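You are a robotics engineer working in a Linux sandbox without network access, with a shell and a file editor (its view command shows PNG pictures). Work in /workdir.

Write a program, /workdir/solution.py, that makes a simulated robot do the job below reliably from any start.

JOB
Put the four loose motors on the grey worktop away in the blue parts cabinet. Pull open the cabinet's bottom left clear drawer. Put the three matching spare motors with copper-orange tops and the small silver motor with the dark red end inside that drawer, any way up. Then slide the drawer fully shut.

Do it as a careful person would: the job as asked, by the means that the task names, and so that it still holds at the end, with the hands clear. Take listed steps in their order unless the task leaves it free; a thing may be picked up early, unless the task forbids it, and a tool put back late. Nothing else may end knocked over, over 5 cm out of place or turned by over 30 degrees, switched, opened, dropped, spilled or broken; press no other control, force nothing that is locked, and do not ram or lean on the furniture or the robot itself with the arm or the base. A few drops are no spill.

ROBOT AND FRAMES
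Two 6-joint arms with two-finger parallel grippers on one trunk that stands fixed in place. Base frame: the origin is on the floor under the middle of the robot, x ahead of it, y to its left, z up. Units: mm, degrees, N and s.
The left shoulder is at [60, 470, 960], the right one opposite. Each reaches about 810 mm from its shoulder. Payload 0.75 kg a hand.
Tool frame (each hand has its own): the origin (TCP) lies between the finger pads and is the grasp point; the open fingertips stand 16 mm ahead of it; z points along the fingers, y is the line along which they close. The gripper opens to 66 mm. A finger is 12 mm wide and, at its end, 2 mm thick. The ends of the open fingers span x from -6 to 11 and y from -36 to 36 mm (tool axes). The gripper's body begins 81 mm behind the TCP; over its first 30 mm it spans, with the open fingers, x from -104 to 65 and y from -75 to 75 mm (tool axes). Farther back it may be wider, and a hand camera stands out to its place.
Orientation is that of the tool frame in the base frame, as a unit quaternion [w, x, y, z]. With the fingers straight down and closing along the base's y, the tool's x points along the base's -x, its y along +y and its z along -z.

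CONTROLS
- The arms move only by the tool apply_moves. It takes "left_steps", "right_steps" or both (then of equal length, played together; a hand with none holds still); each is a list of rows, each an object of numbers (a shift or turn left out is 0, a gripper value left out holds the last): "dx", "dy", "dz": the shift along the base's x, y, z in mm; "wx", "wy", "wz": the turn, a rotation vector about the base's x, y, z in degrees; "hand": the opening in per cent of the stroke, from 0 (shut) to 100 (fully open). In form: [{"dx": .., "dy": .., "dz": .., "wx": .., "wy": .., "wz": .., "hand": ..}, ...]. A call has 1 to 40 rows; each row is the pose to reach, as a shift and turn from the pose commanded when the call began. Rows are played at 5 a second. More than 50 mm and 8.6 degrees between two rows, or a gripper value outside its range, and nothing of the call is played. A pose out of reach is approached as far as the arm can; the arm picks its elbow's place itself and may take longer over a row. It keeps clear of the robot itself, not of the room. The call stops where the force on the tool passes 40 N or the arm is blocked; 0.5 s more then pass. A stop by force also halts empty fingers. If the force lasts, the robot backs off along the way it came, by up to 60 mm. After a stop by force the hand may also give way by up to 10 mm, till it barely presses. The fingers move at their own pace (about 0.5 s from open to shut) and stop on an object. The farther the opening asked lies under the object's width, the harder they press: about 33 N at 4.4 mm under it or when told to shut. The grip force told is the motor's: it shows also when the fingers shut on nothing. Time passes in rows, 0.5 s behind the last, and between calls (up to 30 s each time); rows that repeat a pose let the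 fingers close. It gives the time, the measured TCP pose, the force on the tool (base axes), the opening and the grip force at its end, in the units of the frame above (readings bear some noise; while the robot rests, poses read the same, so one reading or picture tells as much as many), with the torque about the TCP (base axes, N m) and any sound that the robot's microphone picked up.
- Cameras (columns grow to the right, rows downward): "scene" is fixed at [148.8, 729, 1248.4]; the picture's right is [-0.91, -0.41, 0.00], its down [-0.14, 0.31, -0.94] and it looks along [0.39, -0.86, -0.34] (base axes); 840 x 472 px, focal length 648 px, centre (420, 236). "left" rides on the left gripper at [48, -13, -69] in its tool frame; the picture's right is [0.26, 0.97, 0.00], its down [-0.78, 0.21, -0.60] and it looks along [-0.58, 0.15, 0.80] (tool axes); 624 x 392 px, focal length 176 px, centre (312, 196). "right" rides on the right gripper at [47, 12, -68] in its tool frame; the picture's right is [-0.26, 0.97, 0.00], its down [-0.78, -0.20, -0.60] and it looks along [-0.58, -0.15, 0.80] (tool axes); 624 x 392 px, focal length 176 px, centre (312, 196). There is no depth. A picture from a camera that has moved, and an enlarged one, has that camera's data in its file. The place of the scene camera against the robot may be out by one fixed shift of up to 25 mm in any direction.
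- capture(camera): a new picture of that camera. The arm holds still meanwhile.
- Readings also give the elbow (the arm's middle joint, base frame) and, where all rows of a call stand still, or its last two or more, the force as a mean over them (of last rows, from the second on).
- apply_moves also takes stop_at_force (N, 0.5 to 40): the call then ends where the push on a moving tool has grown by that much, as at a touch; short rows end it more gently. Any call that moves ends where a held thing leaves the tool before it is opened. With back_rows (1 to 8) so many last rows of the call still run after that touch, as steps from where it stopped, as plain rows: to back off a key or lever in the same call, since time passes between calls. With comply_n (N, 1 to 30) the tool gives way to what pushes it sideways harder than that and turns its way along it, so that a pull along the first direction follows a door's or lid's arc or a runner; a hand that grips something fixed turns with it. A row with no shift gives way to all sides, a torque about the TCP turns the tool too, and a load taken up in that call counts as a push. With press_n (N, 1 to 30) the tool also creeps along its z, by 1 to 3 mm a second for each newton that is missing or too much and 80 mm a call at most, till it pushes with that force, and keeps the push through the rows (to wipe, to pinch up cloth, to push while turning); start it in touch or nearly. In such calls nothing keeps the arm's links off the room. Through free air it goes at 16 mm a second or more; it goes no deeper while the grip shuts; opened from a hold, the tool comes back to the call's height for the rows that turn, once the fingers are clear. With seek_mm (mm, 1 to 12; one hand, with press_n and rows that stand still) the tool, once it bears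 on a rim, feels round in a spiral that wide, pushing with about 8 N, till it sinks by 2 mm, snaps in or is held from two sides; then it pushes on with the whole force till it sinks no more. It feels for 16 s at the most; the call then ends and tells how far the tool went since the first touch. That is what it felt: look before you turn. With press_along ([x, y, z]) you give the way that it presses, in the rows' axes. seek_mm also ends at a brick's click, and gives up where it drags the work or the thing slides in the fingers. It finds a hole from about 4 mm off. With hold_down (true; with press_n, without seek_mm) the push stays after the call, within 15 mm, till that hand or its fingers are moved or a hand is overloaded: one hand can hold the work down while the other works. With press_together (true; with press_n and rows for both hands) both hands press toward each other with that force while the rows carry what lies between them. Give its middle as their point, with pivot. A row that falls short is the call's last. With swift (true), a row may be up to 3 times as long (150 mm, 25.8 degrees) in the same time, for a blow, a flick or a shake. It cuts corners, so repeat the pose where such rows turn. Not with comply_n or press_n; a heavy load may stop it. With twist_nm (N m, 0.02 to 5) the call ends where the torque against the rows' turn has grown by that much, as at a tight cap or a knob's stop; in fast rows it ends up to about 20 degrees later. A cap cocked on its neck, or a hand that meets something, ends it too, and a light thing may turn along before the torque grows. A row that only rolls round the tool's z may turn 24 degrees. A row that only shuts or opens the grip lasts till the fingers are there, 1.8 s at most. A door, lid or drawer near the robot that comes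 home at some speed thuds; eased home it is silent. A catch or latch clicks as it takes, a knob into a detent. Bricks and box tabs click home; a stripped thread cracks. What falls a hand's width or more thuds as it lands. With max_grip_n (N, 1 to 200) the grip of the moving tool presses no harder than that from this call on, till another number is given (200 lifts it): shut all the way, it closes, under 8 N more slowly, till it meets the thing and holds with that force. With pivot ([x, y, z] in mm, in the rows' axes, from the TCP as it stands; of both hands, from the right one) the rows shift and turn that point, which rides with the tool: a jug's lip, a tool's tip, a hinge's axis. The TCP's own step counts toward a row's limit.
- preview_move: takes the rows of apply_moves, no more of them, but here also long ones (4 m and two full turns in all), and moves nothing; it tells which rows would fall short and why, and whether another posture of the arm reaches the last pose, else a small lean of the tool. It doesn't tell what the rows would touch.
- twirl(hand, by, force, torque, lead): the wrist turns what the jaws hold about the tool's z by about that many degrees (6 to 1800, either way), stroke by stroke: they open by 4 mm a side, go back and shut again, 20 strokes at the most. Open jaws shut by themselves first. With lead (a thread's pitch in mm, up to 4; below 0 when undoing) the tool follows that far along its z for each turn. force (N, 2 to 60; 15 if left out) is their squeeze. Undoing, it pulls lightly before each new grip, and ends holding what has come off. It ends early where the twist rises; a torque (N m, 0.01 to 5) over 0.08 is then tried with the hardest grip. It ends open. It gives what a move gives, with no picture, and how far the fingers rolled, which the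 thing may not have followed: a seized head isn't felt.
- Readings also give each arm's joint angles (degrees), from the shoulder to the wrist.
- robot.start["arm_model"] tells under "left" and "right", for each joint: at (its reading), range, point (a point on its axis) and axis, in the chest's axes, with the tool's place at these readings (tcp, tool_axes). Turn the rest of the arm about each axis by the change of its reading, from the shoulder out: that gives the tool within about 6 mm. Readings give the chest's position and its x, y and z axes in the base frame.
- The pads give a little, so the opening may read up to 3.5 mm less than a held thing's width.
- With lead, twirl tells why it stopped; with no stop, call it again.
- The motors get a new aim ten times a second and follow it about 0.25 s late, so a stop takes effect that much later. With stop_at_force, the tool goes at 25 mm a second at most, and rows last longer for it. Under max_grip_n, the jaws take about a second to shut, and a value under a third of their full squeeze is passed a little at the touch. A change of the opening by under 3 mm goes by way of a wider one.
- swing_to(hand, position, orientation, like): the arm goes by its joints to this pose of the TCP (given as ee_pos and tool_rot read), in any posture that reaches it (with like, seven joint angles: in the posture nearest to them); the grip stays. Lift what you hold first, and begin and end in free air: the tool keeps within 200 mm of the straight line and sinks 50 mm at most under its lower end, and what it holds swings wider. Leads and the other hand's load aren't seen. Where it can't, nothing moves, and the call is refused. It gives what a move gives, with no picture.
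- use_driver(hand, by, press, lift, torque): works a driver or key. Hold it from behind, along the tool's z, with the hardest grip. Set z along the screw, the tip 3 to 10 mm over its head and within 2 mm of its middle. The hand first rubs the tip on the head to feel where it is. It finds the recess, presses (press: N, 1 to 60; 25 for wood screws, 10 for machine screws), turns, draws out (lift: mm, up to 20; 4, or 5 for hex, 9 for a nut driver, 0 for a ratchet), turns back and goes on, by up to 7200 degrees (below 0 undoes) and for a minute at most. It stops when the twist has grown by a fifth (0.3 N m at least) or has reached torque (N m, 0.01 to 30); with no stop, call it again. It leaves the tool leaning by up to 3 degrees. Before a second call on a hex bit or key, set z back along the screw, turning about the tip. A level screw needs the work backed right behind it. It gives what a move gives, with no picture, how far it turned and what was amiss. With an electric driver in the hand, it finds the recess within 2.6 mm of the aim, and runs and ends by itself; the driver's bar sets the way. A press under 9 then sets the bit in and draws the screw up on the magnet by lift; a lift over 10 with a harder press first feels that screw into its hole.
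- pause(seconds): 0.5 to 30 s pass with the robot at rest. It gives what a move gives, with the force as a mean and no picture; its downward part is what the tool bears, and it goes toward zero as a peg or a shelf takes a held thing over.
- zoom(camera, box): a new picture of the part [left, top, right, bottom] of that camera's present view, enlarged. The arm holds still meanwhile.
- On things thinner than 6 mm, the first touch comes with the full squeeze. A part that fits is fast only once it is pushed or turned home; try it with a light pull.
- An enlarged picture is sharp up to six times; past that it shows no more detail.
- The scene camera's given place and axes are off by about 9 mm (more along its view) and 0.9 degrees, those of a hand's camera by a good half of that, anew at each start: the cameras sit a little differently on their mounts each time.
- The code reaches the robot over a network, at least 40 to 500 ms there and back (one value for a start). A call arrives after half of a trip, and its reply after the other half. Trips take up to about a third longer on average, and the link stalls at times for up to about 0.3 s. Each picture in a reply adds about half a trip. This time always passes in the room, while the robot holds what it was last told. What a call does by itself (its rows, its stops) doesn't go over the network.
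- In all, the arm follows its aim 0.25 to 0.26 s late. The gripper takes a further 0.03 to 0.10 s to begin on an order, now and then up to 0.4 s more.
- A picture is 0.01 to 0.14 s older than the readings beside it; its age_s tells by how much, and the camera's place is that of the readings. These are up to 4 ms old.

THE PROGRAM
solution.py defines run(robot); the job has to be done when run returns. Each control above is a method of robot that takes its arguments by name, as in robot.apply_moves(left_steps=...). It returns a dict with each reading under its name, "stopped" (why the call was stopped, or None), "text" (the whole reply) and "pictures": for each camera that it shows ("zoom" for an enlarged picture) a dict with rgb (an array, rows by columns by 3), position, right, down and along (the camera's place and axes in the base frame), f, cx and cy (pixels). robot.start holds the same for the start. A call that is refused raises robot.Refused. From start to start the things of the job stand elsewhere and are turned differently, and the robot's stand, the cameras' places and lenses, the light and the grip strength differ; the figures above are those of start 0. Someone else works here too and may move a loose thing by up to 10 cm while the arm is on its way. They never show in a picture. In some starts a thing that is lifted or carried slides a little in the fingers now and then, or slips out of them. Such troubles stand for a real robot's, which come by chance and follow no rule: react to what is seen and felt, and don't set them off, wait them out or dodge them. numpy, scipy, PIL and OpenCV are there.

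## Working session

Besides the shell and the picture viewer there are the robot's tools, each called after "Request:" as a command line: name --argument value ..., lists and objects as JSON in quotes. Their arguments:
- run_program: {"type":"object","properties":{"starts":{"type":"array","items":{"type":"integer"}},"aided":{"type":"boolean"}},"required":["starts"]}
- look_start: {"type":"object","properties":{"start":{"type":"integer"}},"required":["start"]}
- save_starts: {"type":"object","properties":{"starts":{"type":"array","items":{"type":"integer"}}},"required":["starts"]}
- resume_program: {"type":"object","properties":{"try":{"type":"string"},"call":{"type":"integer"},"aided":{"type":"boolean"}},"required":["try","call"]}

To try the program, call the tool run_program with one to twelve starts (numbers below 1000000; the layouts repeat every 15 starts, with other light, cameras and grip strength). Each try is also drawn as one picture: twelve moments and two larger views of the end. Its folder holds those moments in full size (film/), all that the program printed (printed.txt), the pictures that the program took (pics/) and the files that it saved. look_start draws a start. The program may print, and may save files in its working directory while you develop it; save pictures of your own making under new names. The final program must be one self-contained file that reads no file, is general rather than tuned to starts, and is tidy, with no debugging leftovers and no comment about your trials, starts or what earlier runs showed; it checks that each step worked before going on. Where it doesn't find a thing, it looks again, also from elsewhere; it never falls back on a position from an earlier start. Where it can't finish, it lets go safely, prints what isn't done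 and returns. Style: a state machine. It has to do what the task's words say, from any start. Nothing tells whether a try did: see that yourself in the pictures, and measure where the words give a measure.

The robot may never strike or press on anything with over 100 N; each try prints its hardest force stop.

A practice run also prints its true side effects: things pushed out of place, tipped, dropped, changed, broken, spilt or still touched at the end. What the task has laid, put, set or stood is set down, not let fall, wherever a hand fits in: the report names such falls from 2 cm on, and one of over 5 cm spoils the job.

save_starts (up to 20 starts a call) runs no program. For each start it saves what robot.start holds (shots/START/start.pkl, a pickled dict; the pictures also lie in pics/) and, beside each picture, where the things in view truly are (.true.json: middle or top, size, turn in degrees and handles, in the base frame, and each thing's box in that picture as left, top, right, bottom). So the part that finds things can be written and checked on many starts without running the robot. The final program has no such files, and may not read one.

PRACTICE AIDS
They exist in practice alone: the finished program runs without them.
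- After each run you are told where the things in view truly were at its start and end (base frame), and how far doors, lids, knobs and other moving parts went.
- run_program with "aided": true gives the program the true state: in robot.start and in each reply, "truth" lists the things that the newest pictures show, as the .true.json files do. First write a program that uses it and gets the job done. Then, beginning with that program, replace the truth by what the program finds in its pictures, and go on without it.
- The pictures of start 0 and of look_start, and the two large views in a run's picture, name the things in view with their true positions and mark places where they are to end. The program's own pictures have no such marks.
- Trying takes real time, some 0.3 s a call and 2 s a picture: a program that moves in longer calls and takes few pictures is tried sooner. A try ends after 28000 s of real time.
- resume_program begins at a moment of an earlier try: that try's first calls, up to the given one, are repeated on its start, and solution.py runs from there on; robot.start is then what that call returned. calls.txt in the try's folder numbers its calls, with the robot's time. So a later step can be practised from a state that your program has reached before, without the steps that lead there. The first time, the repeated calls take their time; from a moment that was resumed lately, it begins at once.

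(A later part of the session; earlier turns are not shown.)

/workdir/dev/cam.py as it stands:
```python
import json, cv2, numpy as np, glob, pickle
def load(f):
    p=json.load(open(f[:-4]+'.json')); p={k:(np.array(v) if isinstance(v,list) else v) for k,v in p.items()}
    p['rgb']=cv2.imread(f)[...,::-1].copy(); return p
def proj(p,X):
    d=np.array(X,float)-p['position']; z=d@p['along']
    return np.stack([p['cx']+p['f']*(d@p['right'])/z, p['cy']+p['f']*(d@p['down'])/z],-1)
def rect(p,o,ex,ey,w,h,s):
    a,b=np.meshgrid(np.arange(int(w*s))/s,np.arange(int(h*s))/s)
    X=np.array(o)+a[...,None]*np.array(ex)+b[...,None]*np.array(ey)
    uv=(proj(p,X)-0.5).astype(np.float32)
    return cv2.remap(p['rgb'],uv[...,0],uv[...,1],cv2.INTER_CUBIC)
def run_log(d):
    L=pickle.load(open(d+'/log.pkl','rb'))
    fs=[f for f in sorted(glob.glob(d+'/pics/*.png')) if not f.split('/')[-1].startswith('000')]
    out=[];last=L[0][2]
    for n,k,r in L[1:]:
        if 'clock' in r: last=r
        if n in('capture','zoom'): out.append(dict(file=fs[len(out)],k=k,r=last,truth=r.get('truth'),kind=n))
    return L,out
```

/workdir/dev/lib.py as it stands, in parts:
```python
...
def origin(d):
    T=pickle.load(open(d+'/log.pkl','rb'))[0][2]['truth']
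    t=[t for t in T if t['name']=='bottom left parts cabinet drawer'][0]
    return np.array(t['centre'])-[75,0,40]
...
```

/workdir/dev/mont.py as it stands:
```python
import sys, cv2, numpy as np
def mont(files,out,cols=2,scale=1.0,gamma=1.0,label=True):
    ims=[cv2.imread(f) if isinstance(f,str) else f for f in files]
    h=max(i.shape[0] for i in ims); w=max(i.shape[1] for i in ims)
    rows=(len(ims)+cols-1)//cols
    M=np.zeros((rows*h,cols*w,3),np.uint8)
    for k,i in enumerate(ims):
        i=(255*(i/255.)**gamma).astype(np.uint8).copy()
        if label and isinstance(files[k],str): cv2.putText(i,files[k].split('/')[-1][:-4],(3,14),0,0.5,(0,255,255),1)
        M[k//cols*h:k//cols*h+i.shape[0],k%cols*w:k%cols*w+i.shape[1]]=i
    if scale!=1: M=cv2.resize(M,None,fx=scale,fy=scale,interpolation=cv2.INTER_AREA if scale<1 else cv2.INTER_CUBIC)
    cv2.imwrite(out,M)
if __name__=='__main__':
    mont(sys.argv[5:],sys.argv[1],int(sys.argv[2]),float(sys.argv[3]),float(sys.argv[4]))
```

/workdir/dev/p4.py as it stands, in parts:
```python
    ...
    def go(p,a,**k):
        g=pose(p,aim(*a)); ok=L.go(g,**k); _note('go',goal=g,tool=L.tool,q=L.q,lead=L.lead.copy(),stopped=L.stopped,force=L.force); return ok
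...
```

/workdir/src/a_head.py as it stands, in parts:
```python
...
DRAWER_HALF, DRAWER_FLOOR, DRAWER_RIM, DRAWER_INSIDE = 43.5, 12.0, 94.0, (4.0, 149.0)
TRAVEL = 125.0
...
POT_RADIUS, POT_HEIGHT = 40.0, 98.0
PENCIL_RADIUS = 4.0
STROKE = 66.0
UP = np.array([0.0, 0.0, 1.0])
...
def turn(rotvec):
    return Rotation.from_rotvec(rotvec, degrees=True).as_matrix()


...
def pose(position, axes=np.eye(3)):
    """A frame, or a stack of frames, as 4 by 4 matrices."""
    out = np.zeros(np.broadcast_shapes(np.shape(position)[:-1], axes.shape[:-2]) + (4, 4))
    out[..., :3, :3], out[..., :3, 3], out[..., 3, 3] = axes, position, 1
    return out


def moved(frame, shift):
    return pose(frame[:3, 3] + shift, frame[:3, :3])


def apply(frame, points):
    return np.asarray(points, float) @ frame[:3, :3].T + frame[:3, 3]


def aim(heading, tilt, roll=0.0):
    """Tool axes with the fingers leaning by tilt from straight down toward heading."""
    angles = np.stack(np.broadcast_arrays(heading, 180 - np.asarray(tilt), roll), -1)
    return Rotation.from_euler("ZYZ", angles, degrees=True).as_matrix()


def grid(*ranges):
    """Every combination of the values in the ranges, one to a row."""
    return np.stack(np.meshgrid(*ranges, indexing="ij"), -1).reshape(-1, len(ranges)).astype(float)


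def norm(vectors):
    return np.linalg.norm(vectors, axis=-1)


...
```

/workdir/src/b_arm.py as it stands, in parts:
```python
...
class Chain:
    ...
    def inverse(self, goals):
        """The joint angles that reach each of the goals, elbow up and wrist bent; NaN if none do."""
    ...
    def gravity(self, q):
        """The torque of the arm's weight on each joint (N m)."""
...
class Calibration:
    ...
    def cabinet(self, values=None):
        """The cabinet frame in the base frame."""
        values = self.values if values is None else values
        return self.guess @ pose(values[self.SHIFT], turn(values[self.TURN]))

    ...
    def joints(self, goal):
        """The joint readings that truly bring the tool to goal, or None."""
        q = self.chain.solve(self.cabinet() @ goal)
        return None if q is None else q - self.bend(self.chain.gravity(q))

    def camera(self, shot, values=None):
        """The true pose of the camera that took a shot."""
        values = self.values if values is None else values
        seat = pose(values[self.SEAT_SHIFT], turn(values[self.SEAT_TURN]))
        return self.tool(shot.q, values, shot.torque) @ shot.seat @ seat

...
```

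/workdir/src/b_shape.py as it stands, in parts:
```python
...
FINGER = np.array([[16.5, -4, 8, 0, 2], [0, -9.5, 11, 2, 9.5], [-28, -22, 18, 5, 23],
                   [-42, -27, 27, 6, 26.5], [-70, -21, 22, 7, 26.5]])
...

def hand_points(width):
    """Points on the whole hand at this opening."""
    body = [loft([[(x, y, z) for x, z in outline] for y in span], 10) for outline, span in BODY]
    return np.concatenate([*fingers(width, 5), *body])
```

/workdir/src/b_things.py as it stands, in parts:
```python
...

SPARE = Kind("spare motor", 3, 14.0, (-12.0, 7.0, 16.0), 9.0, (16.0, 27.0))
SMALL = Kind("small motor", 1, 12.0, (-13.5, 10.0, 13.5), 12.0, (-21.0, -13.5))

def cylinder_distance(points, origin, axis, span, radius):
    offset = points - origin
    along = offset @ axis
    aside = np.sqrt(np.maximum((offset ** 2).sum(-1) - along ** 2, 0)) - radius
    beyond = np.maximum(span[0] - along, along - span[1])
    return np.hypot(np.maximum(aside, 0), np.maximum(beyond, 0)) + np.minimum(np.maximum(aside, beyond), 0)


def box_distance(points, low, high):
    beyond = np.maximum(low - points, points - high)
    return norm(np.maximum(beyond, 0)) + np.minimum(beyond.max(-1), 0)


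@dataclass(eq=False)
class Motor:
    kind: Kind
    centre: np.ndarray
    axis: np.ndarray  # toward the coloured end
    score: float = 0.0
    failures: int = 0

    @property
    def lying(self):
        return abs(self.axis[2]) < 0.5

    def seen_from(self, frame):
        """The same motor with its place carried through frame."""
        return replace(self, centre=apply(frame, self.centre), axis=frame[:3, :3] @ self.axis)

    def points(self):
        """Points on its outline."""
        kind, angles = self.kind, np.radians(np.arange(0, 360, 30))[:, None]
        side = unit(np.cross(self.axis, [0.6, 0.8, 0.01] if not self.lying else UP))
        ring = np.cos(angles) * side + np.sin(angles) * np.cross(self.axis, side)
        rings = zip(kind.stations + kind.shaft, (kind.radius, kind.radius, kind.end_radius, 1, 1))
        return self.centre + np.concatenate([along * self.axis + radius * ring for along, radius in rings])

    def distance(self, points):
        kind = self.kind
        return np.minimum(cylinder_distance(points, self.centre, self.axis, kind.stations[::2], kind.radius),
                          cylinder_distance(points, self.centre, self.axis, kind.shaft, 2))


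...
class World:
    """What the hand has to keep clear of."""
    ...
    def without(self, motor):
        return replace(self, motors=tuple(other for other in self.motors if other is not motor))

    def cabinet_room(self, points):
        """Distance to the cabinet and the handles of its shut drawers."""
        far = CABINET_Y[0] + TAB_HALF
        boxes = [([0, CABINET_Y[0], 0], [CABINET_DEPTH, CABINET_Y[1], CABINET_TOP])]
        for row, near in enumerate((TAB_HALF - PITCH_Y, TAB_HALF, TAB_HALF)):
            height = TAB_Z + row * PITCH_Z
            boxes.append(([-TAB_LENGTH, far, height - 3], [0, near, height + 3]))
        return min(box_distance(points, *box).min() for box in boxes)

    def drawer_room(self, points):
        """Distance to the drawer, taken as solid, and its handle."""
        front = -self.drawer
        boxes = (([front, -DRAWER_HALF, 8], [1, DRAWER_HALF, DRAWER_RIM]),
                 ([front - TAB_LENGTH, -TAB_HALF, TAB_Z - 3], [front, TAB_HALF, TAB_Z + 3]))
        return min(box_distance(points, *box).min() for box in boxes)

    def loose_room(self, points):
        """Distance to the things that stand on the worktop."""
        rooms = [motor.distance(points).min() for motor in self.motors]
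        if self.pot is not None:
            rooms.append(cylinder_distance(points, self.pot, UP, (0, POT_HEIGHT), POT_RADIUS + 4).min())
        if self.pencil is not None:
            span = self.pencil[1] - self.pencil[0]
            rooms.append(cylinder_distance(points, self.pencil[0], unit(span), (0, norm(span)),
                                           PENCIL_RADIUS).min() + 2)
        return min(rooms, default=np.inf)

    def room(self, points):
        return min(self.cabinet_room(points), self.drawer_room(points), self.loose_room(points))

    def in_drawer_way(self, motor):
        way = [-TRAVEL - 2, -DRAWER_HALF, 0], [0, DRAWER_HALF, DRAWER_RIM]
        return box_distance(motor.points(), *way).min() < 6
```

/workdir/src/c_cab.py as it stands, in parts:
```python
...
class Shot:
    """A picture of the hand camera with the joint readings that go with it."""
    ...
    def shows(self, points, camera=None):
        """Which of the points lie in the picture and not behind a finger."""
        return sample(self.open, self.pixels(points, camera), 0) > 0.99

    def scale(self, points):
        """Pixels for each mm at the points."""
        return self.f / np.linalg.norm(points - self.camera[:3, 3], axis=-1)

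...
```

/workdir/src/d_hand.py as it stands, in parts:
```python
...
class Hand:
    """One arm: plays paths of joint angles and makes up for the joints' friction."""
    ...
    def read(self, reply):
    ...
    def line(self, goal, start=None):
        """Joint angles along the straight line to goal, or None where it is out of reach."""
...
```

```bash
cd /workdir
python3 - <<'E'
p='/workdir/src/b_things.py'; s=open(p).read()
i=s.index('def cylinder_distance'); j=s.index('@dataclass(eq=False)')
s=s[:i]+'''def cylinder_distance(points, origin, axis, span, radius):
    """The least distance of the points from a cylinder; 0 if one is inside."""
    offset = points - origin
    along = offset @ axis
    aside = np.sqrt(np.maximum(np.einsum("ni,ni->n", offset, offset) - along ** 2, 0)) - radius
    beyond = np.maximum(span[0] - along, along - span[1])
    return np.sqrt((np.maximum(aside, 0) ** 2 + np.maximum(beyond, 0) ** 2).min())


def box_distance(points, low, high):
    """The least distance of the points from a box; 0 if one is inside."""
    return np.sqrt(sum((values - np.clip(values, a, b)) ** 2 for values, a, b in zip(points.T, low, high)).min())


'''+s[j:]
s=s.replace('''        return np.minimum(cylinder_distance(points, self.centre, self.axis, kind.stations[::2], kind.radius),
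                          cylinder_distance(points, self.centre, self.axis, kind.shaft, 2))''','''        return min(cylinder_distance(points, self.centre, self.axis, kind.stations[::2], kind.radius),
                   cylinder_distance(points, self.centre, self.axis, kind.shaft, 2))''')
s=s.replace("*box).min() for","*box) for").replace("motor.distance(points).min()","motor.distance(points)").replace("POT_RADIUS + 4).min())","POT_RADIUS + 4))").replace('''(0, norm(span)),
                                           PENCIL_RADIUS).min() + 2)''','''(0, norm(span)), PENCIL_RADIUS) + 2)''').replace("*way).min() < 6","*way) < 6").replace("    failures: int = 0\n","")
s=s.replace('''    def room(self, points):
        return min(self.cabinet_room(points), self.drawer_room(points), self.loose_room(points))
''','''    def room(self, points):
        """Distance to anything but the worktop."""
        low = points[points[:, 2] < max(POT_HEIGHT, points[:, 2].min()) + 20]
        return min(self.cabinet_room(points), self.drawer_room(low), self.loose_room(low))
''')
open(p,'w').write(s)
p='/workdir/src/b_shape.py'; s=open(p).read()
s=s.replace('def hand_points(width):\n    """Points on the whole hand at this opening."""','@cache\ndef hand_points(width):\n    """Points on the whole hand at this opening (whole mm)."""')
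open(p,'w').write(s)
p='/workdir/src/a_head.py'; s=open(p).read()
s=s.replace('replace\n\nimport','replace\nfrom functools import cache\n\nimport')
open(p,'w').write(s)
E
cat > src/f_plan.py <<'E'
# ---------------------------------------------------------------- planning

PAD = np.array([2.0, 0.0, 10.5])  # the point of the tool that is laid on a motor's centre
STAND_OFF = 70.0
STOW_TILT = 19.0


def jaws_for(tool, motor):
    """The opening with which the fingers go round a motor."""
    return int(min(2 * np.abs((motor.points() - tool[:3, 3]) @ tool[:3, 1]).max() + 15, STROKE))


def backed(tools, distance):
    return pose(tools[..., :3, 3] - distance * tools[..., :3, 2], tools[..., :3, :3])


def strain(hand, tools, near=None):
    """How awkward each tool pose is for the arm, and how far from near; infinite out of reach."""
    chain = hand.chain
    q = chain.inverse(hand.calibration.cabinet() @ tools)
    to_limit = np.minimum(q - chain.limits[:, 0], chain.limits[:, 1] - q)[..., [1, 3, 4, 5]].min(-1)
    costs = ((np.clip(48 - q[..., 2], 0, None) / 7) ** 2 + (np.clip(25 - q[..., 4], 0, None) / 5) ** 2
             + np.clip(14 - to_limit, 0, None) / 3)
    if near is not None:
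        costs += norm(q - near) / 100
    return np.where((to_limit > 8) & (q[..., 2] > 27), costs, np.inf)


def crowding(room):
    """What it costs to come that close to something."""
    return np.inf if room < 1.5 else (max(10 - room, 0) / 2.5) ** 2


def cheapest(costs, further_cost):
    """The index and cost of the best candidate; further_cost is asked only where it may matter."""
    best, least = None, np.inf
    for index in np.argsort(costs):
        if costs[index] >= least:
            break
        total = costs[index] + further_cost(index)
        if total < least:
            best, least = index, total
    return best, least


def grasps(motor):
    """Tool poses that hold the motor, and how unsafe or ill suited to the drawer each is."""
    if motor.lying:
        end, skew, tilt, lean, roll = grid(range(0, 360, 90), (-14, -7, 0, 7, 14), range(-9, 50, 7),
                                           range(-28, 29, 7), (0, 180)).T
        by_ends = end % 180 > 0
        heading = np.degrees(np.arctan2(motor.axis[1], motor.axis[0])) + end + skew
        ahead = np.c_[np.cos(np.radians(heading)), np.sin(np.radians(heading)), 0 * heading]
        axes = turn(lean[:, None] * ahead) @ aim(heading, tilt, roll)
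        costs = (skew / 8) ** 2 + (lean / np.where(by_ends, 5, 14)) ** 2 + 5 * by_ends
        costs[by_ends & ((motor.kind is SPARE) | (np.abs(lean) > 10))] = np.inf
    else:
        heading, tilt, roll = grid(range(-180, 180, 8), range(1, 53, 3), (0, 180)).T
        axes, costs = aim(heading, tilt, roll), 0
    askew = np.abs(np.where(roll == 180, tilt, -tilt) - STOW_TILT)
    return pose(motor.centre - axes @ PAD, axes), costs + np.minimum((askew / 10) ** 2, 2 + askew / 20)


def grasp_room(world, tool, motor):
    """The least room that the hand has on its way to a grasp and up from it."""
    shape = hand_points(jaws_for(tool, motor))
    points = apply(tool, shape)
    if (points[:, 2] - np.where(shape[:, 2] > -30, 1.0, 12.0)).min() < 0:
        return 0.0
    room = world.room(points)
    if room > 1.5:
        shifts = [-distance * tool[:3, 2] for distance in (20, 45, STAND_OFF)] + [25 * UP, 50 * UP]
        room = min(room, world.room(np.concatenate([points[::2] + shift for shift in shifts])))
    return room


def plan_grasp(hand, world, motor, near, failed=()):
    """The best tool pose to pick a motor up with (None if there is no way), and its cost."""
    tools, costs = grasps(motor)
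    costs = costs + strain(hand, tools, near) + strain(hand, backed(tools, STAND_OFF)) / 2
    for tool in failed:
        costs += 5 * (norm(backed(tools, 100)[:, :3, 3] - backed(tool, 100)[:3, 3]) < 20)
    others = world.without(motor)
    best, cost = cheapest(costs, lambda index: crowding(grasp_room(others, tools[index], motor)))
    return (None if best is None else tools[best]), cost


def plan_aside(hand, world, held, grasp):
    """A tool pose that sets the held motor down where the open drawer leaves it in reach."""
    x, y, swing = grid(np.arange(-275, -174, 20), np.arange(-200, 41, 20), range(-60, 61, 20)).T
    axes = turn(swing[:, None] * UP) @ grasp[:3, :3]
    spots = np.c_[x, y, np.full(len(x), apply(grasp, held.centre)[2])]
    tools = pose(spots - axes @ held.centre, axes)
    costs = strain(hand, tools, hand.q) + norm(tools[:, :3, 3] - grasp[:3, 3]) / 80
    opened = replace(world, drawer=TRAVEL)

    def further_cost(index):
        motor = held.seen_from(tools[index])
        room = min(opened.loose_room(motor.points()), opened.drawer_room(motor.points()) - 20)
        return crowding(room / 5) + crowding(grasp_room(world, tools[index], motor)) if room > 15 else np.inf

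    best = cheapest(costs, further_cost)[0]
    return None if best is None else tools[best]


def plan_stow(hand, world, held, stored, more):
    """Two tool poses in the drawer: where the motor comes down, and where it is let go.

    The fingers only just fit between the drawer's sides, so the motors go in one
    row. While more are to come, the held one is carried back, pushing the stored
    ones ahead of it, till the front place is free again.
    """
    shape = hand_points(round(hand.width))
    body = shape[:, 2] <= FINGER[-1, 0]
    wall, rear = np.array(DRAWER_INSIDE) - world.drawer
    tilt, x, fall = grid(range(1, 38, 3), np.arange(-100, -20, 2), (3, 6, 9, 12, 15, 18, 25, 33, 42)).T
    axes = aim(0, tilt, 180)
    carried = held.points() @ axes.transpose(0, 2, 1)
    tools = pose(np.c_[x, 0 * x, DRAWER_FLOOR + fall - carried[..., 2].min(1)], axes)
    front, back = x + carried[..., 0].min(1), x + carried[..., 0].max(1)
    lean = 0 if held.lying else norm((axes @ held.axis)[:, :2])
    costs = strain(hand, tools) + (fall / 9) ** 2 + 30 * (fall > 18) + 40 * lean ** 2 + 1e3 * (front < wall + 2)

    @cache
    def fit(index):
        points = apply(tools[index], shape)
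        fits = (points[~body & (points[:, 2] < DRAWER_RIM + 3), 0].min(initial=0) > wall + 3
                and world.drawer_room(points[body]) > 2 and world.cabinet_room(points) > 4)
        return 0 if fits else np.inf

    def landing(index):
        if fit(index):
            return np.inf
        outline = carried[index] + tools[index, :3, 3]
        rooms = [min((motor.distance(outline + [shift, 0, 0]) for motor in stored), default=np.inf)
                 for shift in (0, -3, -6, -10)]
        return 2 * max(4 - rooms[0], 0) + 15 * sum(room == 0 for room in rooms)

    last = None
    if more:
        row = 2 * SPARE.radius * len(stored) + back - front
        last = cheapest(costs + np.abs(front - np.minimum(wall + 65, rear - row)) / 2, fit)[0]
    first = last if last is not None and landing(last) == 0 else cheapest(costs, landing)[0]
    return None if first is None else (tools[first], tools[first if last is None else last])


def plan_travel(hand, world, goal, load=None):
    """Joint angles that take the hand to goal through free air, or None."""
    shape = hand_points(round(hand.width))[::2]
    if load is not None:
        shape = np.r_[shape, load.points()]

    def room(tool):
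        points = apply(tool, shape)
        return min(world.room(points), points[:, 2].min() - 40)

    def raised(tool, height, x):
        return moved(tool, [min(x - tool[0, 3], 0), 0, max(height - tool[2, 3], 0)])

    start = hand.tool
    enough = min(12, room(start) - 1, room(goal) - 1)
    best, most = None, min(enough, 3)
    for height, x in ((0, 0), (100, 0), (135, 0), (150, -100), (180, -150), (230, -200)):
        top = raised(goal, height, x)
        up, down, over = hand.line(raised(start, height, x)), hand.line(goal, top), hand.calibration.joints(top)
        if up is None or down is None or over is None:
            continue
        path = up + list(np.linspace(up[-1], over, 2 + int(np.abs(over - up[-1]).max() / 3))) + down
        least = min(room(hand.calibration.tool(q)) for q in path)
        if least >= most:
            best, most = path, least
            if least >= enough:
                break
    return best
E
cat > dev/tplan.py <<'E'
exec(open('/workdir/dev/lib.py').read())
import time
class Fake: pass
def setup(k):
    r=Fake(); r.start=pickle.load(open(f'/workdir/shots/{k}/start.pkl','rb')); H=Hand(r,'left')
    T={}
    for f in glob.glob(f'/workdir/shots/{k}/pics/*.true.json'):
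        for t in json.load(open(f))['things']: T[t['name'],tuple(t['centre'])]=t
    T=list(T.values()); o=np.array([t for t in T if t['name']=='bottom left parts cabinet drawer'][0]['centre'])-[75,0,40]
    H.calibration.values[21:24]=o-[650,200,780]
    ms=[];W=World()
    for t in T:
        c=np.array(t['centre'])-o; a=np.radians(t.get('yaw',0))
        if t['name']=='spare motor': ms.append(Motor(SPARE,np.r_[c[:2],12],UP))
        if t['name']=='small brushed motor': ms.append(Motor(SMALL,c,np.array([np.sin(a),-np.cos(a),0])))
        if t['name']=='pen pot': W.pot=np.r_[c[:2],0]
        if t['name']=='pencil': W.pencil=c+86*np.array([[-1],[1]])*[np.cos(a),np.sin(a),0]
    W.motors=tuple(ms); return H,W
def desc(g): z=g[:3,2]; return 'h%.0f t%.0f f%d'%(np.degrees(np.arctan2(z[1],z[0])),np.degrees(np.arccos(-z[2])),g[2,0]>0)
if __name__=='__main__':
  for k in range(15):
    H,W=setup(k); near=H.calibration.joints(pose([-80,0,130],aim(0,19,180))); t0=time.time(); s='%d '%k
    for m in W.motors:
        g,c=plan_grasp(H,replace(W,drawer=125,motors=(m,)),m,near); way=W.in_drawer_way(m)
        if way or c>6:
            g0,c0=plan_grasp(H,W,m,near); s+='| %s %s open %.1f shut %.1f %s '%(m.kind.name[:5],m.centre[:2],c,c0,desc(g0) if g0 is not None else '')
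        else: s+='| %.1f %s '%(c,desc(g))
    print(s,'%.1fs'%(time.time()-t0))
    if k in(0,1,2,8):
        st=[]; H.width=27.5; W.drawer=124.5
        for n in range(4):
            m=Motor(SPARE,np.array([0,0,12.]),UP) if n<3 else Motor(SMALL,np.array([0,0,12.]),np.array([-1.,0,0])); ax=aim(0,19,180); held=m.seen_from(np.linalg.inv(pose(m.centre-ax@PAD,ax)))
            t0=time.time(); a,b=plan_stow(H,W,held,st,n<3); mm=held.seen_from(b)
            print('    ',a[:3,3],desc(a),'->',b[:3,3],desc(b),'fall %.0f q3 %.0f %.0f  %.1fs'%(mm.points()[:,2].min()-12,H.calibration.joints(a)[2],H.calibration.joints(b)[2],time.time()-t0))
            st=[Motor(SPARE,np.array([mm.centre[0]+28*i,0,24.]),UP) for i in range(n+1)]
E
python3 dev/tplan.py
```

```text
0 | 0.5 h12 t19 f1 | 0.3 h-28 t19 f1 | 0.4 h-12 t22 f1 | small [ -76. -189.] open 10.2 shut inf   0.5s
     [-46.   -0.   37.3] h-0 t16 f1 -> [-46.   -0.   37.3] h-0 t16 f1 fall 3 q3 61 61  0.5s
     [-80.   -0.   38.2] h-0 t13 f1 -> [-46.   -0.   37.3] h-0 t16 f1 fall 3 q3 69 61  0.2s
     [-80.   -0.   38.2] h-0 t13 f1 -> [-50.   -0.   37.3] h-0 t16 f1 fall 3 q3 69 63  0.1s
     [-86.  -0.  41.] h-0 t1 f1 -> [-86.  -0.  41.] h-0 t1 f1 fall 3 q3 56 56  0.1s
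1 | 1.0 h-12 t19 f1 | 0.5 h-12 t19 f1 | 0.4 h-12 t19 f1 | 4.7 h-18 t34 f1  0.1s
     [-48.   -0.   46.4] h0 t28 f1 -> [-48.   -0.   46.4] h0 t28 f1 fall 12 q3 43 43  0.1s
     [-78.   -0.   37.3] h-0 t16 f1 -> [-48.   -0.   46.4] h0 t28 f1 fall 12 q3 37 43  0.3s
     [-78.   -0.   37.3] h-0 t16 f1 -> [-54.   -0.   46.4] h0 t28 f1 fall 12 q3 37 46  0.3s
     [-78.   -0.   52.2] h-0 t16 f1 -> [-78.   -0.   52.2] h-0 t16 f1 fall 18 q3 36 36  0.6s
2 | 0.8 h4 t19 f1 | 0.5 h-4 t19 f1 | 0.6 h-12 t19 f1 | 5.7 h6 t19 f1  0.1s
     [-48.   -0.   43.1] h0 t25 f1 -> [-48.   -0.   43.1] h0 t25 f1 fall 9 q3 45 45  0.1s
     [-78.   -0.   46.3] h-0 t16 f1 -> [-48.   -0.   43.1] h0 t25 f1 fall 9 q3 45 45  0.1s
     [-78.   -0.   46.3] h-0 t16 f1 -> [-54.   -0.   43.1] h0 t25 f1 fall 9 q3 45 48  0.2s
     [-80.   -0.   53.1] h-0 t13 f1 -> [-80.   -0.   53.1] h-0 t13 f1 fall 18 q3 40 40  0.6s
3 | 0.6 h-20 t19 f1 | 0.3 h-28 t19 f1 | 0.5 h20 t19 f1 | 0.6 h26 t19 f1  0.1s
4 | 0.9 h-4 t16 f1 | 0.3 h-28 t19 f1 | spare [-116.   14.] open inf shut 0.3 h-4 t19 f1 | 1.2 h52 t20 f1  2.3s
5 | 0.7 h-20 t16 f1 | 0.3 h-20 t19 f1 | 0.5 h20 t19 f1 | 0.9 h67 t19 f1  0.1s
6 | 0.7 h-4 t19 f1 | 0.4 h-20 t19 f1 | 0.3 h-12 t19 f1 | 0.3 h-12 t19 f1  0.1s
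7 | 0.6 h-28 t19 f1 | 0.4 h-36 t19 f1 | 0.3 h-20 t19 f1 | 0.4 h0 t19 f1  0.1s
8 | 0.6 h-4 t19 f1 | 0.4 h-28 t19 f1 | 0.4 h-20 t19 f1 | 2.8 h-86 t19 f1  0.1s
     [-46.   -0.   37.3] h-0 t16 f1 -> [-46.   -0.   37.3] h-0 t16 f1 fall 3 q3 49 49  0.0s
     [-80.   -0.   38.2] h-0 t13 f1 -> [-46.   -0.   37.3] h-0 t16 f1 fall 3 q3 60 49  0.1s
     [-80.   -0.   38.2] h-0 t13 f1 -> [-50.   -0.   37.3] h-0 t16 f1 fall 3 q3 60 52  0.1s
     [-88.  -0.  41.] h-0 t1 f1 -> [-88.  -0.  41.] h-0 t1 f1 fall 3 q3 43 43  0.4s
9 | 0.8 h-4 t16 f1 | 0.4 h-20 t19 f1 | spare [-148.   -7.] open 18.2 shut 0.4 h-4 t19 f1 | small [ -33. -122.] open inf shut inf   2.1s
10 | 0.7 h-4 t19 f1 | 0.5 h-20 t19 f1 | 0.4 h-12 t19 f1 | 0.3 h0 t19 f1  0.1s
11 | 0.8 h-12 t16 f1 | 0.4 h-20 t19 f1 | 0.4 h4 t19 f1 | 0.5 h19 t20 f1  0.1s
12 | 0.4 h-28 t19 f1 | 0.3 h-28 t19 f1 | 0.3 h4 t19 f1 | 0.3 h0 t19 f1  0.1s
13 | 0.6 h-4 t19 f1 | 0.5 h-28 t19 f1 | 0.4 h-20 t19 f1 | 0.3 h0 t19 f1  0.1s
14 | 0.6 h-12 t19 f1 | 0.4 h-36 t19 f1 | 2.1 h-4 t28 f1 | small [ -75. -205.] open 7.0 shut 8.5 h-55 t34 f0  0.2s
```

```bash
cd /workdir && python3 - <<'E'
exec(open('/workdir/dev/tplan.py').read().replace("__name__=='__main__'","0"))
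for k in range(15):
    H,W=setup(k); m=[m for m in W.motors if m.kind is SMALL][0]; print(k,m.centre,m.axis.round(2),'pencil',None if W.pencil is None else W.pencil[:,:2].round().tolist())
H,W=setup(9); m=[m for m in W.motors if m.kind is SMALL][0]
tools,c=grasps(m); c2=c+strain(H,tools)
for dr in (0,125):
  w=replace(W,motors=(),drawer=dr); R=[]
  for i in np.flatnonzero(c2<40):
    sh=hand_points(jaws_for(tools[i],m)); p=apply(tools[i],sh)
    R.append((min(w.cabinet_room(p),w.drawer_room(p)),(p[:,2]-np.where(sh[:,2]>-30,1,12)).min(),w.loose_room(p),c2[i],desc(tools[i]),tools[i][:3,1].round(2)))
  R.sort(key=lambda r:-min(r[0],r[1]+3))
  for r in R[:6]: print(dr,np.array(r[:4]),r[4:])
E
python3 dev/mont.py dev/m.png 2 1.0 0.8 shots/9/pics/000_scene.png shots/9/pics/000_left.png
```

```text
0 [ -76. -189.   12.] [0.1 1.  0. ] pencil [[-46.0, -131.0], [-10.0, -299.0]]
1 [-189. -190.   12.] [-1. -0.  0.] pencil [[-160.0, -131.0], [-124.0, -299.0]]
2 [-154.  -34.   12.] [-0.1  1.   0. ] pencil None
3 [-176. -116.   12.] [-0.9 -0.4  0. ] pencil [[-108.0, -87.0], [-72.0, -255.0]]
4 [-159.  -77.   12.] [-0.3 -0.9  0. ] pencil [[-108.0, -54.0], [-72.0, -222.0]]
5 [-150.  -86.   12.] [0.4 0.9 0. ] pencil [[-108.0, -8.0], [-72.0, -176.0]]
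6 [-143. -150.   12.] [ 1.  -0.2  0. ] pencil [[-108.0, -38.0], [-72.0, -206.0]]
7 [-178. -190.   12.] [-1. -0.  0.] pencil [[-150.0, -131.0], [-114.0, -299.0]]
8 [-212. -200.   12.] [ 0.1 -1.   0. ] pencil [[-155.0, -132.0], [-119.0, -300.0]]
9 [ -33. -122.   12.] [ 0.6 -0.8  0. ] pencil [[-108.0, -22.0], [-72.0, -190.0]]
10 [-136. -108.   12.] [-1. -0.  0.] pencil [[-108.0, -49.0], [-72.0, -217.0]]
11 [-136.  -92.   12.] [-1. -0.  0.] pencil [[-108.0, -33.0], [-72.0, -201.0]]
12 [-136. -148.   12.] [-1. -0.  0.] pencil [[-108.0, -89.0], [-72.0, -257.0]]
13 [-136. -137.   12.] [-1. -0.  0.] pencil [[-108.0, -78.0], [-72.0, -246.0]]
14 [ -75. -205.   12.] [ 0.3 -1.   0. ] pencil [[-162.0, -132.0], [-126.0, -300.0]]
0 [ 2.8 -0.3 10.3 17.4] ('h-30 t47 f0', array([0.6, 0.8, 0.1]))
0 [ 0.8 -2.3  6.8  7.5] ('h-34 t42 f1', array([-0.7, -0.6, -0.2]))
0 [ 0.7 -2.3  7.4 20.1] ('h-37 t49 f0', array([0.7, 0.6, 0.2]))
0 [ 2.8 -2.7  6.5 18.5] ('h-30 t49 f0', array([0.7, 0.7, 0.2]))
0 [ 2.5 -2.7  8.6  7.3] ('h-16 t36 f1', array([-0.6, -0.8, -0.2]))
0 [ 2.2 -2.9  9.1  9. ] ('h-20 t42 f0', array([0.6, 0.8, 0.2]))
125 [ 0.  -2.1 14.6  6.9] ('h-29 t23 f1', array([-0.9, -0.4, -0.2]))
125 [ 0.   0.1 17.9  9.1] ('h-50 t27 f0', array([0.9, 0.4, 0.1]))
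125 [ 0.   0.1 16.1  4.9] ('h-50 t27 f1', array([-0.9, -0.4, -0.1]))
125 [ 0.  -2.5 14.5  8.7] ('h-38 t29 f0', array([0.9, 0.4, 0.2]))
125 [ 0.  -2.5 12.5  4.7] ('h-38 t29 f1', array([-0.9, -0.4, -0.2]))
125 [ 0.   2.7 19.8  8.7] ('h-64 t33 f0', array([0.9, 0.4, 0. ]))
```

View /workdir/dev/m.png

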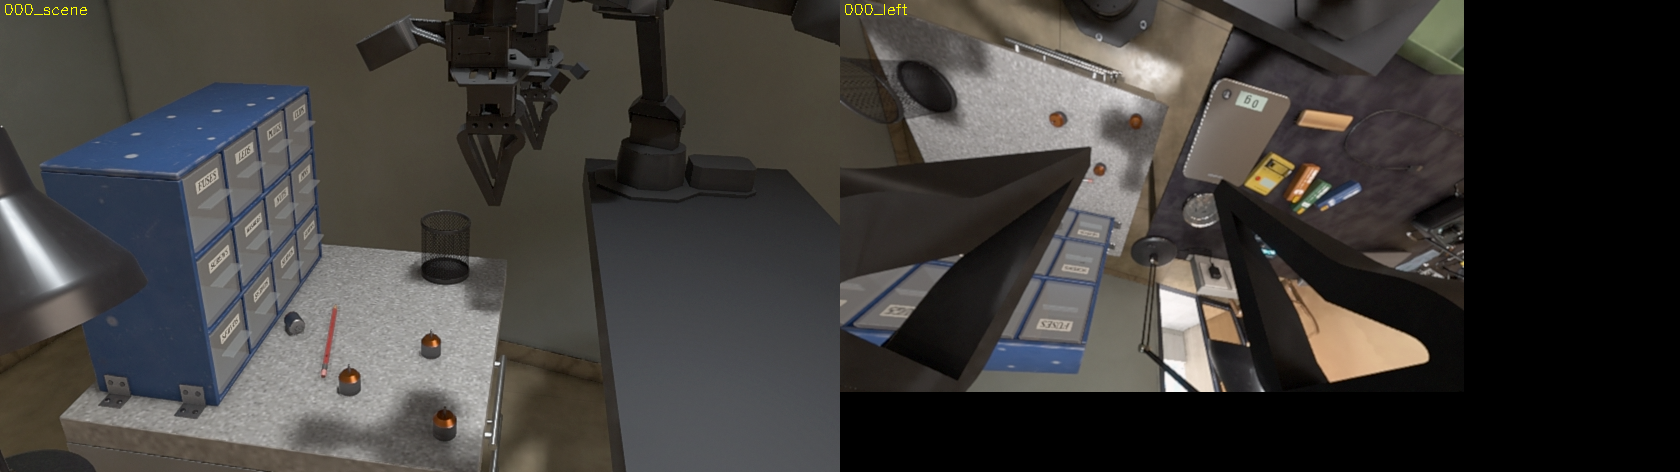

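```bash
cd /workdir && python3 - <<'E'
p='/workdir/src/f_plan.py'; s=open(p).read()
s=s.replace('''        end, skew, tilt, lean, roll = grid(range(0, 360, 90), (-14, -7, 0, 7, 14), range(-9, 50, 7),
                                           range(-28, 29, 7), (0, 180)).T
''','''        end, skew, tilt, lean, roll, lift = grid(range(0, 360, 90), range(-28, 29, 7), range(-9, 50, 7),
                                                 range(-28, 29, 7), (0, 180), (0, 3)).T
''').replace('''        heading, tilt, roll = grid(range(-180, 180, 8), range(1, 53, 3), (0, 180)).T
''','''        heading, tilt, roll, lift = grid(range(-180, 180, 8), range(1, 53, 3), (0, 180), (0, 3)).T
''').replace('''    return pose(motor.centre - axes @ PAD, axes), costs + np.minimum((askew / 10) ** 2, 2 + askew / 20)''','''    costs = costs + lift + np.minimum((askew / 10) ** 2, 2 + askew / 20)
    return pose(motor.centre + lift[:, None] * UP - axes @ PAD, axes), costs''').replace(".max() + 15, STROKE",".max() + 13, STROKE")
open(p,'w').write(s)
E
python3 dev/tplan.py | grep -v '^  '; python3 - <<'E'
exec(open('/workdir/dev/tplan.py').read().replace("__name__=='__main__'","0"))
# graspability map with drawer shut
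for k in (0,1):
  H,W=setup(k); W=World(pot=W.pot); near=H.calibration.joints(pose([-80,0,130],aim(0,19,180)))
  for x in (-16,-25,-40):
    for y in (0,-120,-240):
        t=time.time(); r=[plan_grasp(H,W,Motor(SPARE,np.array([x,y,12.]),UP),near)[1]]+[plan_grasp(H,W,Motor(SMALL,np.array([x,y,12.]),np.array([np.cos(a),np.sin(a),0])),near)[1] for a in np.radians([0,45,90,135])]
        print(k,x,y,np.array(r),'%.0fs'%(time.time()-t))
# survey coverage
H,W=setup(0); pic=H.robot.start['pictures']['left']
G=grid(range(-330,-5,20),range(-380,100,20),[12])
for p,a in [((-270,-110,280),(-5,-2,0)),((-270,-110,280),(-5,21,0)),((-230,20,250),(0,18,0)),((-210,-130,230),(-10,12,0)),((-100,0,150),(0,20,180))]:
    q=H.calibration.joints(pose(p,aim(*a))); sh=Shot(pic,H.q,66,H.chain); sh.q=q; sh.torque=H.chain.gravity(q); sh.camera=H.calibration.camera(sh)
    v=sh.shows(G).reshape(17,-1); print(p,a,q,sh.scale(G)[v.ravel()].min())
    for row in v[::-1][::2]: print(''.join('#' if c else '.' for c in row[::-1]))
E
```

```text
0 | 0.5 h12 t19 f1 | 0.3 h-28 t19 f1 | 0.4 h-12 t22 f1 | small [ -76. -189.] open 10.2 shut 11.6 h-55 t29 f1  1.5s
1 | 1.0 h-12 t19 f1 | 0.5 h-12 t19 f1 | 0.4 h-12 t19 f1 | 4.7 h-18 t34 f1  0.2s
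2 | 0.8 h4 t19 f1 | 0.5 h-4 t19 f1 | 0.6 h-12 t19 f1 | 5.7 h6 t19 f1  0.3s
3 | 0.6 h-20 t19 f1 | 0.3 h-28 t19 f1 | 0.5 h20 t19 f1 | 0.6 h26 t19 f1  0.2s
4 | 0.9 h-4 t16 f1 | 0.3 h-28 t19 f1 | spare [-116.   14.] open inf shut 0.3 h-4 t19 f1 | 1.2 h52 t20 f1  2.3s
5 | 0.7 h-20 t16 f1 | 0.3 h-20 t19 f1 | 0.5 h20 t19 f1 | 0.9 h67 t19 f1  0.2s
6 | 0.7 h-4 t19 f1 | 0.4 h-20 t19 f1 | 0.3 h-12 t19 f1 | 0.3 h-12 t19 f1  0.2s
7 | 0.6 h-28 t19 f1 | 0.4 h-36 t19 f1 | 0.3 h-20 t19 f1 | 0.4 h0 t19 f1  0.2s
8 | 0.6 h-4 t19 f1 | 0.4 h-28 t19 f1 | 0.4 h-20 t19 f1 | 2.8 h-86 t19 f1  0.2s
9 | 0.8 h-4 t16 f1 | 0.4 h-20 t19 f1 | spare [-148.   -7.] open 14.7 shut 0.4 h-4 t19 f1 | small [ -33. -122.] open 32.7 shut 24.1 h-29 t40 f1  4.0s
10 | 0.7 h-4 t19 f1 | 0.5 h-20 t19 f1 | 0.4 h-12 t19 f1 | 0.3 h0 t19 f1  0.2s
11 | 0.8 h-12 t16 f1 | 0.4 h-20 t19 f1 | 0.4 h4 t19 f1 | 0.5 h19 t20 f1  0.2s
12 | 0.4 h-28 t19 f1 | 0.3 h-28 t19 f1 | 0.3 h-4 t19 f1 | 0.3 h0 t19 f1  0.1s
13 | 0.6 h-4 t19 f1 | 0.5 h-28 t19 f1 | 0.4 h-20 t19 f1 | 0.3 h0 t19 f1  0.2s
14 | 0.6 h-12 t19 f1 | 0.4 h-36 t19 f1 | 2.1 h-4 t28 f1 | small [ -75. -205.] open 7.0 shut 8.5 h-55 t34 f0  0.3s
0 -16 0 [inf inf inf inf inf] 5s
0 -16 -120 [inf inf inf inf inf] 3s
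0 -16 -240 [inf inf inf inf inf] 0s
0 -25 0 [12.7 12.5  inf 16.4  inf] 5s
0 -25 -120 [15.2 13.5  inf 18.5  inf] 2s
0 -25 -240 [inf inf inf inf inf] 0s
0 -40 0 [ 1.2  2.4  7.4  7.4 10.7] 1s
0 -40 -120 [ 2.5  2.6 13.8  8.4 10.2] 1s
0 -40 -240 [inf inf inf inf inf] 0s
1 -16 0 [inf inf inf inf inf] 1s
1 -16 -120 [inf inf inf inf inf] 0s
1 -16 -240 [inf inf inf inf inf] 0s
1 -25 0 [15.  13.1  inf 18.1  inf] 2s
1 -25 -120 [inf inf inf inf inf] 0s
1 -25 -240 [inf inf inf inf inf] 0s
1 -40 0 [ 2.5  2.7 12.3  8.1 10.4] 1s
1 -40 -120 [inf inf inf inf inf] 0s
1 -40 -240 [inf inf inf inf inf] 1s
(-270, -110, 280) (-5, -2, 0) [ 49.8  29.4  47.5   1.5 104.5  45.1] 0.3538558597283415
##################......
.################.......
..##############........
..#############.........
###############......###
########################
########################
########################
########################
(-270, -110, 280) (-5, 21, 0) [ 57.1  15.9  71.3 -16.6  80.   53.1] 0.3342696708485812
#################.....##
########################
########################
########################
########################
########################
######################..
##########..............
........................
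(-230, 20, 250) (0, 18, 0) [ 40.3   4.   92.7 -12.3  69.9  43.2] 0.31347256852039446
#########....###########
########################
########################
########################
######################..
###############.........
#######.................
........................
........................
(-210, -130, 230) (-10, 12, 0) [49.7 32.  53.6 -7.6 85.1 39.7] 0.4159709878999421
.....#############......
#################.......
########################
########################
########################
########################
########################
........................
........................
(-100, 0, 150) (0, 20, 180) [  32.8   29.4   75.   -12.5   59.2 -142.4] 0.3873008039278483
########################
########################
########################
.########.............##
.#########..............
###########.............
#############...........
##############..........
###############.........
```

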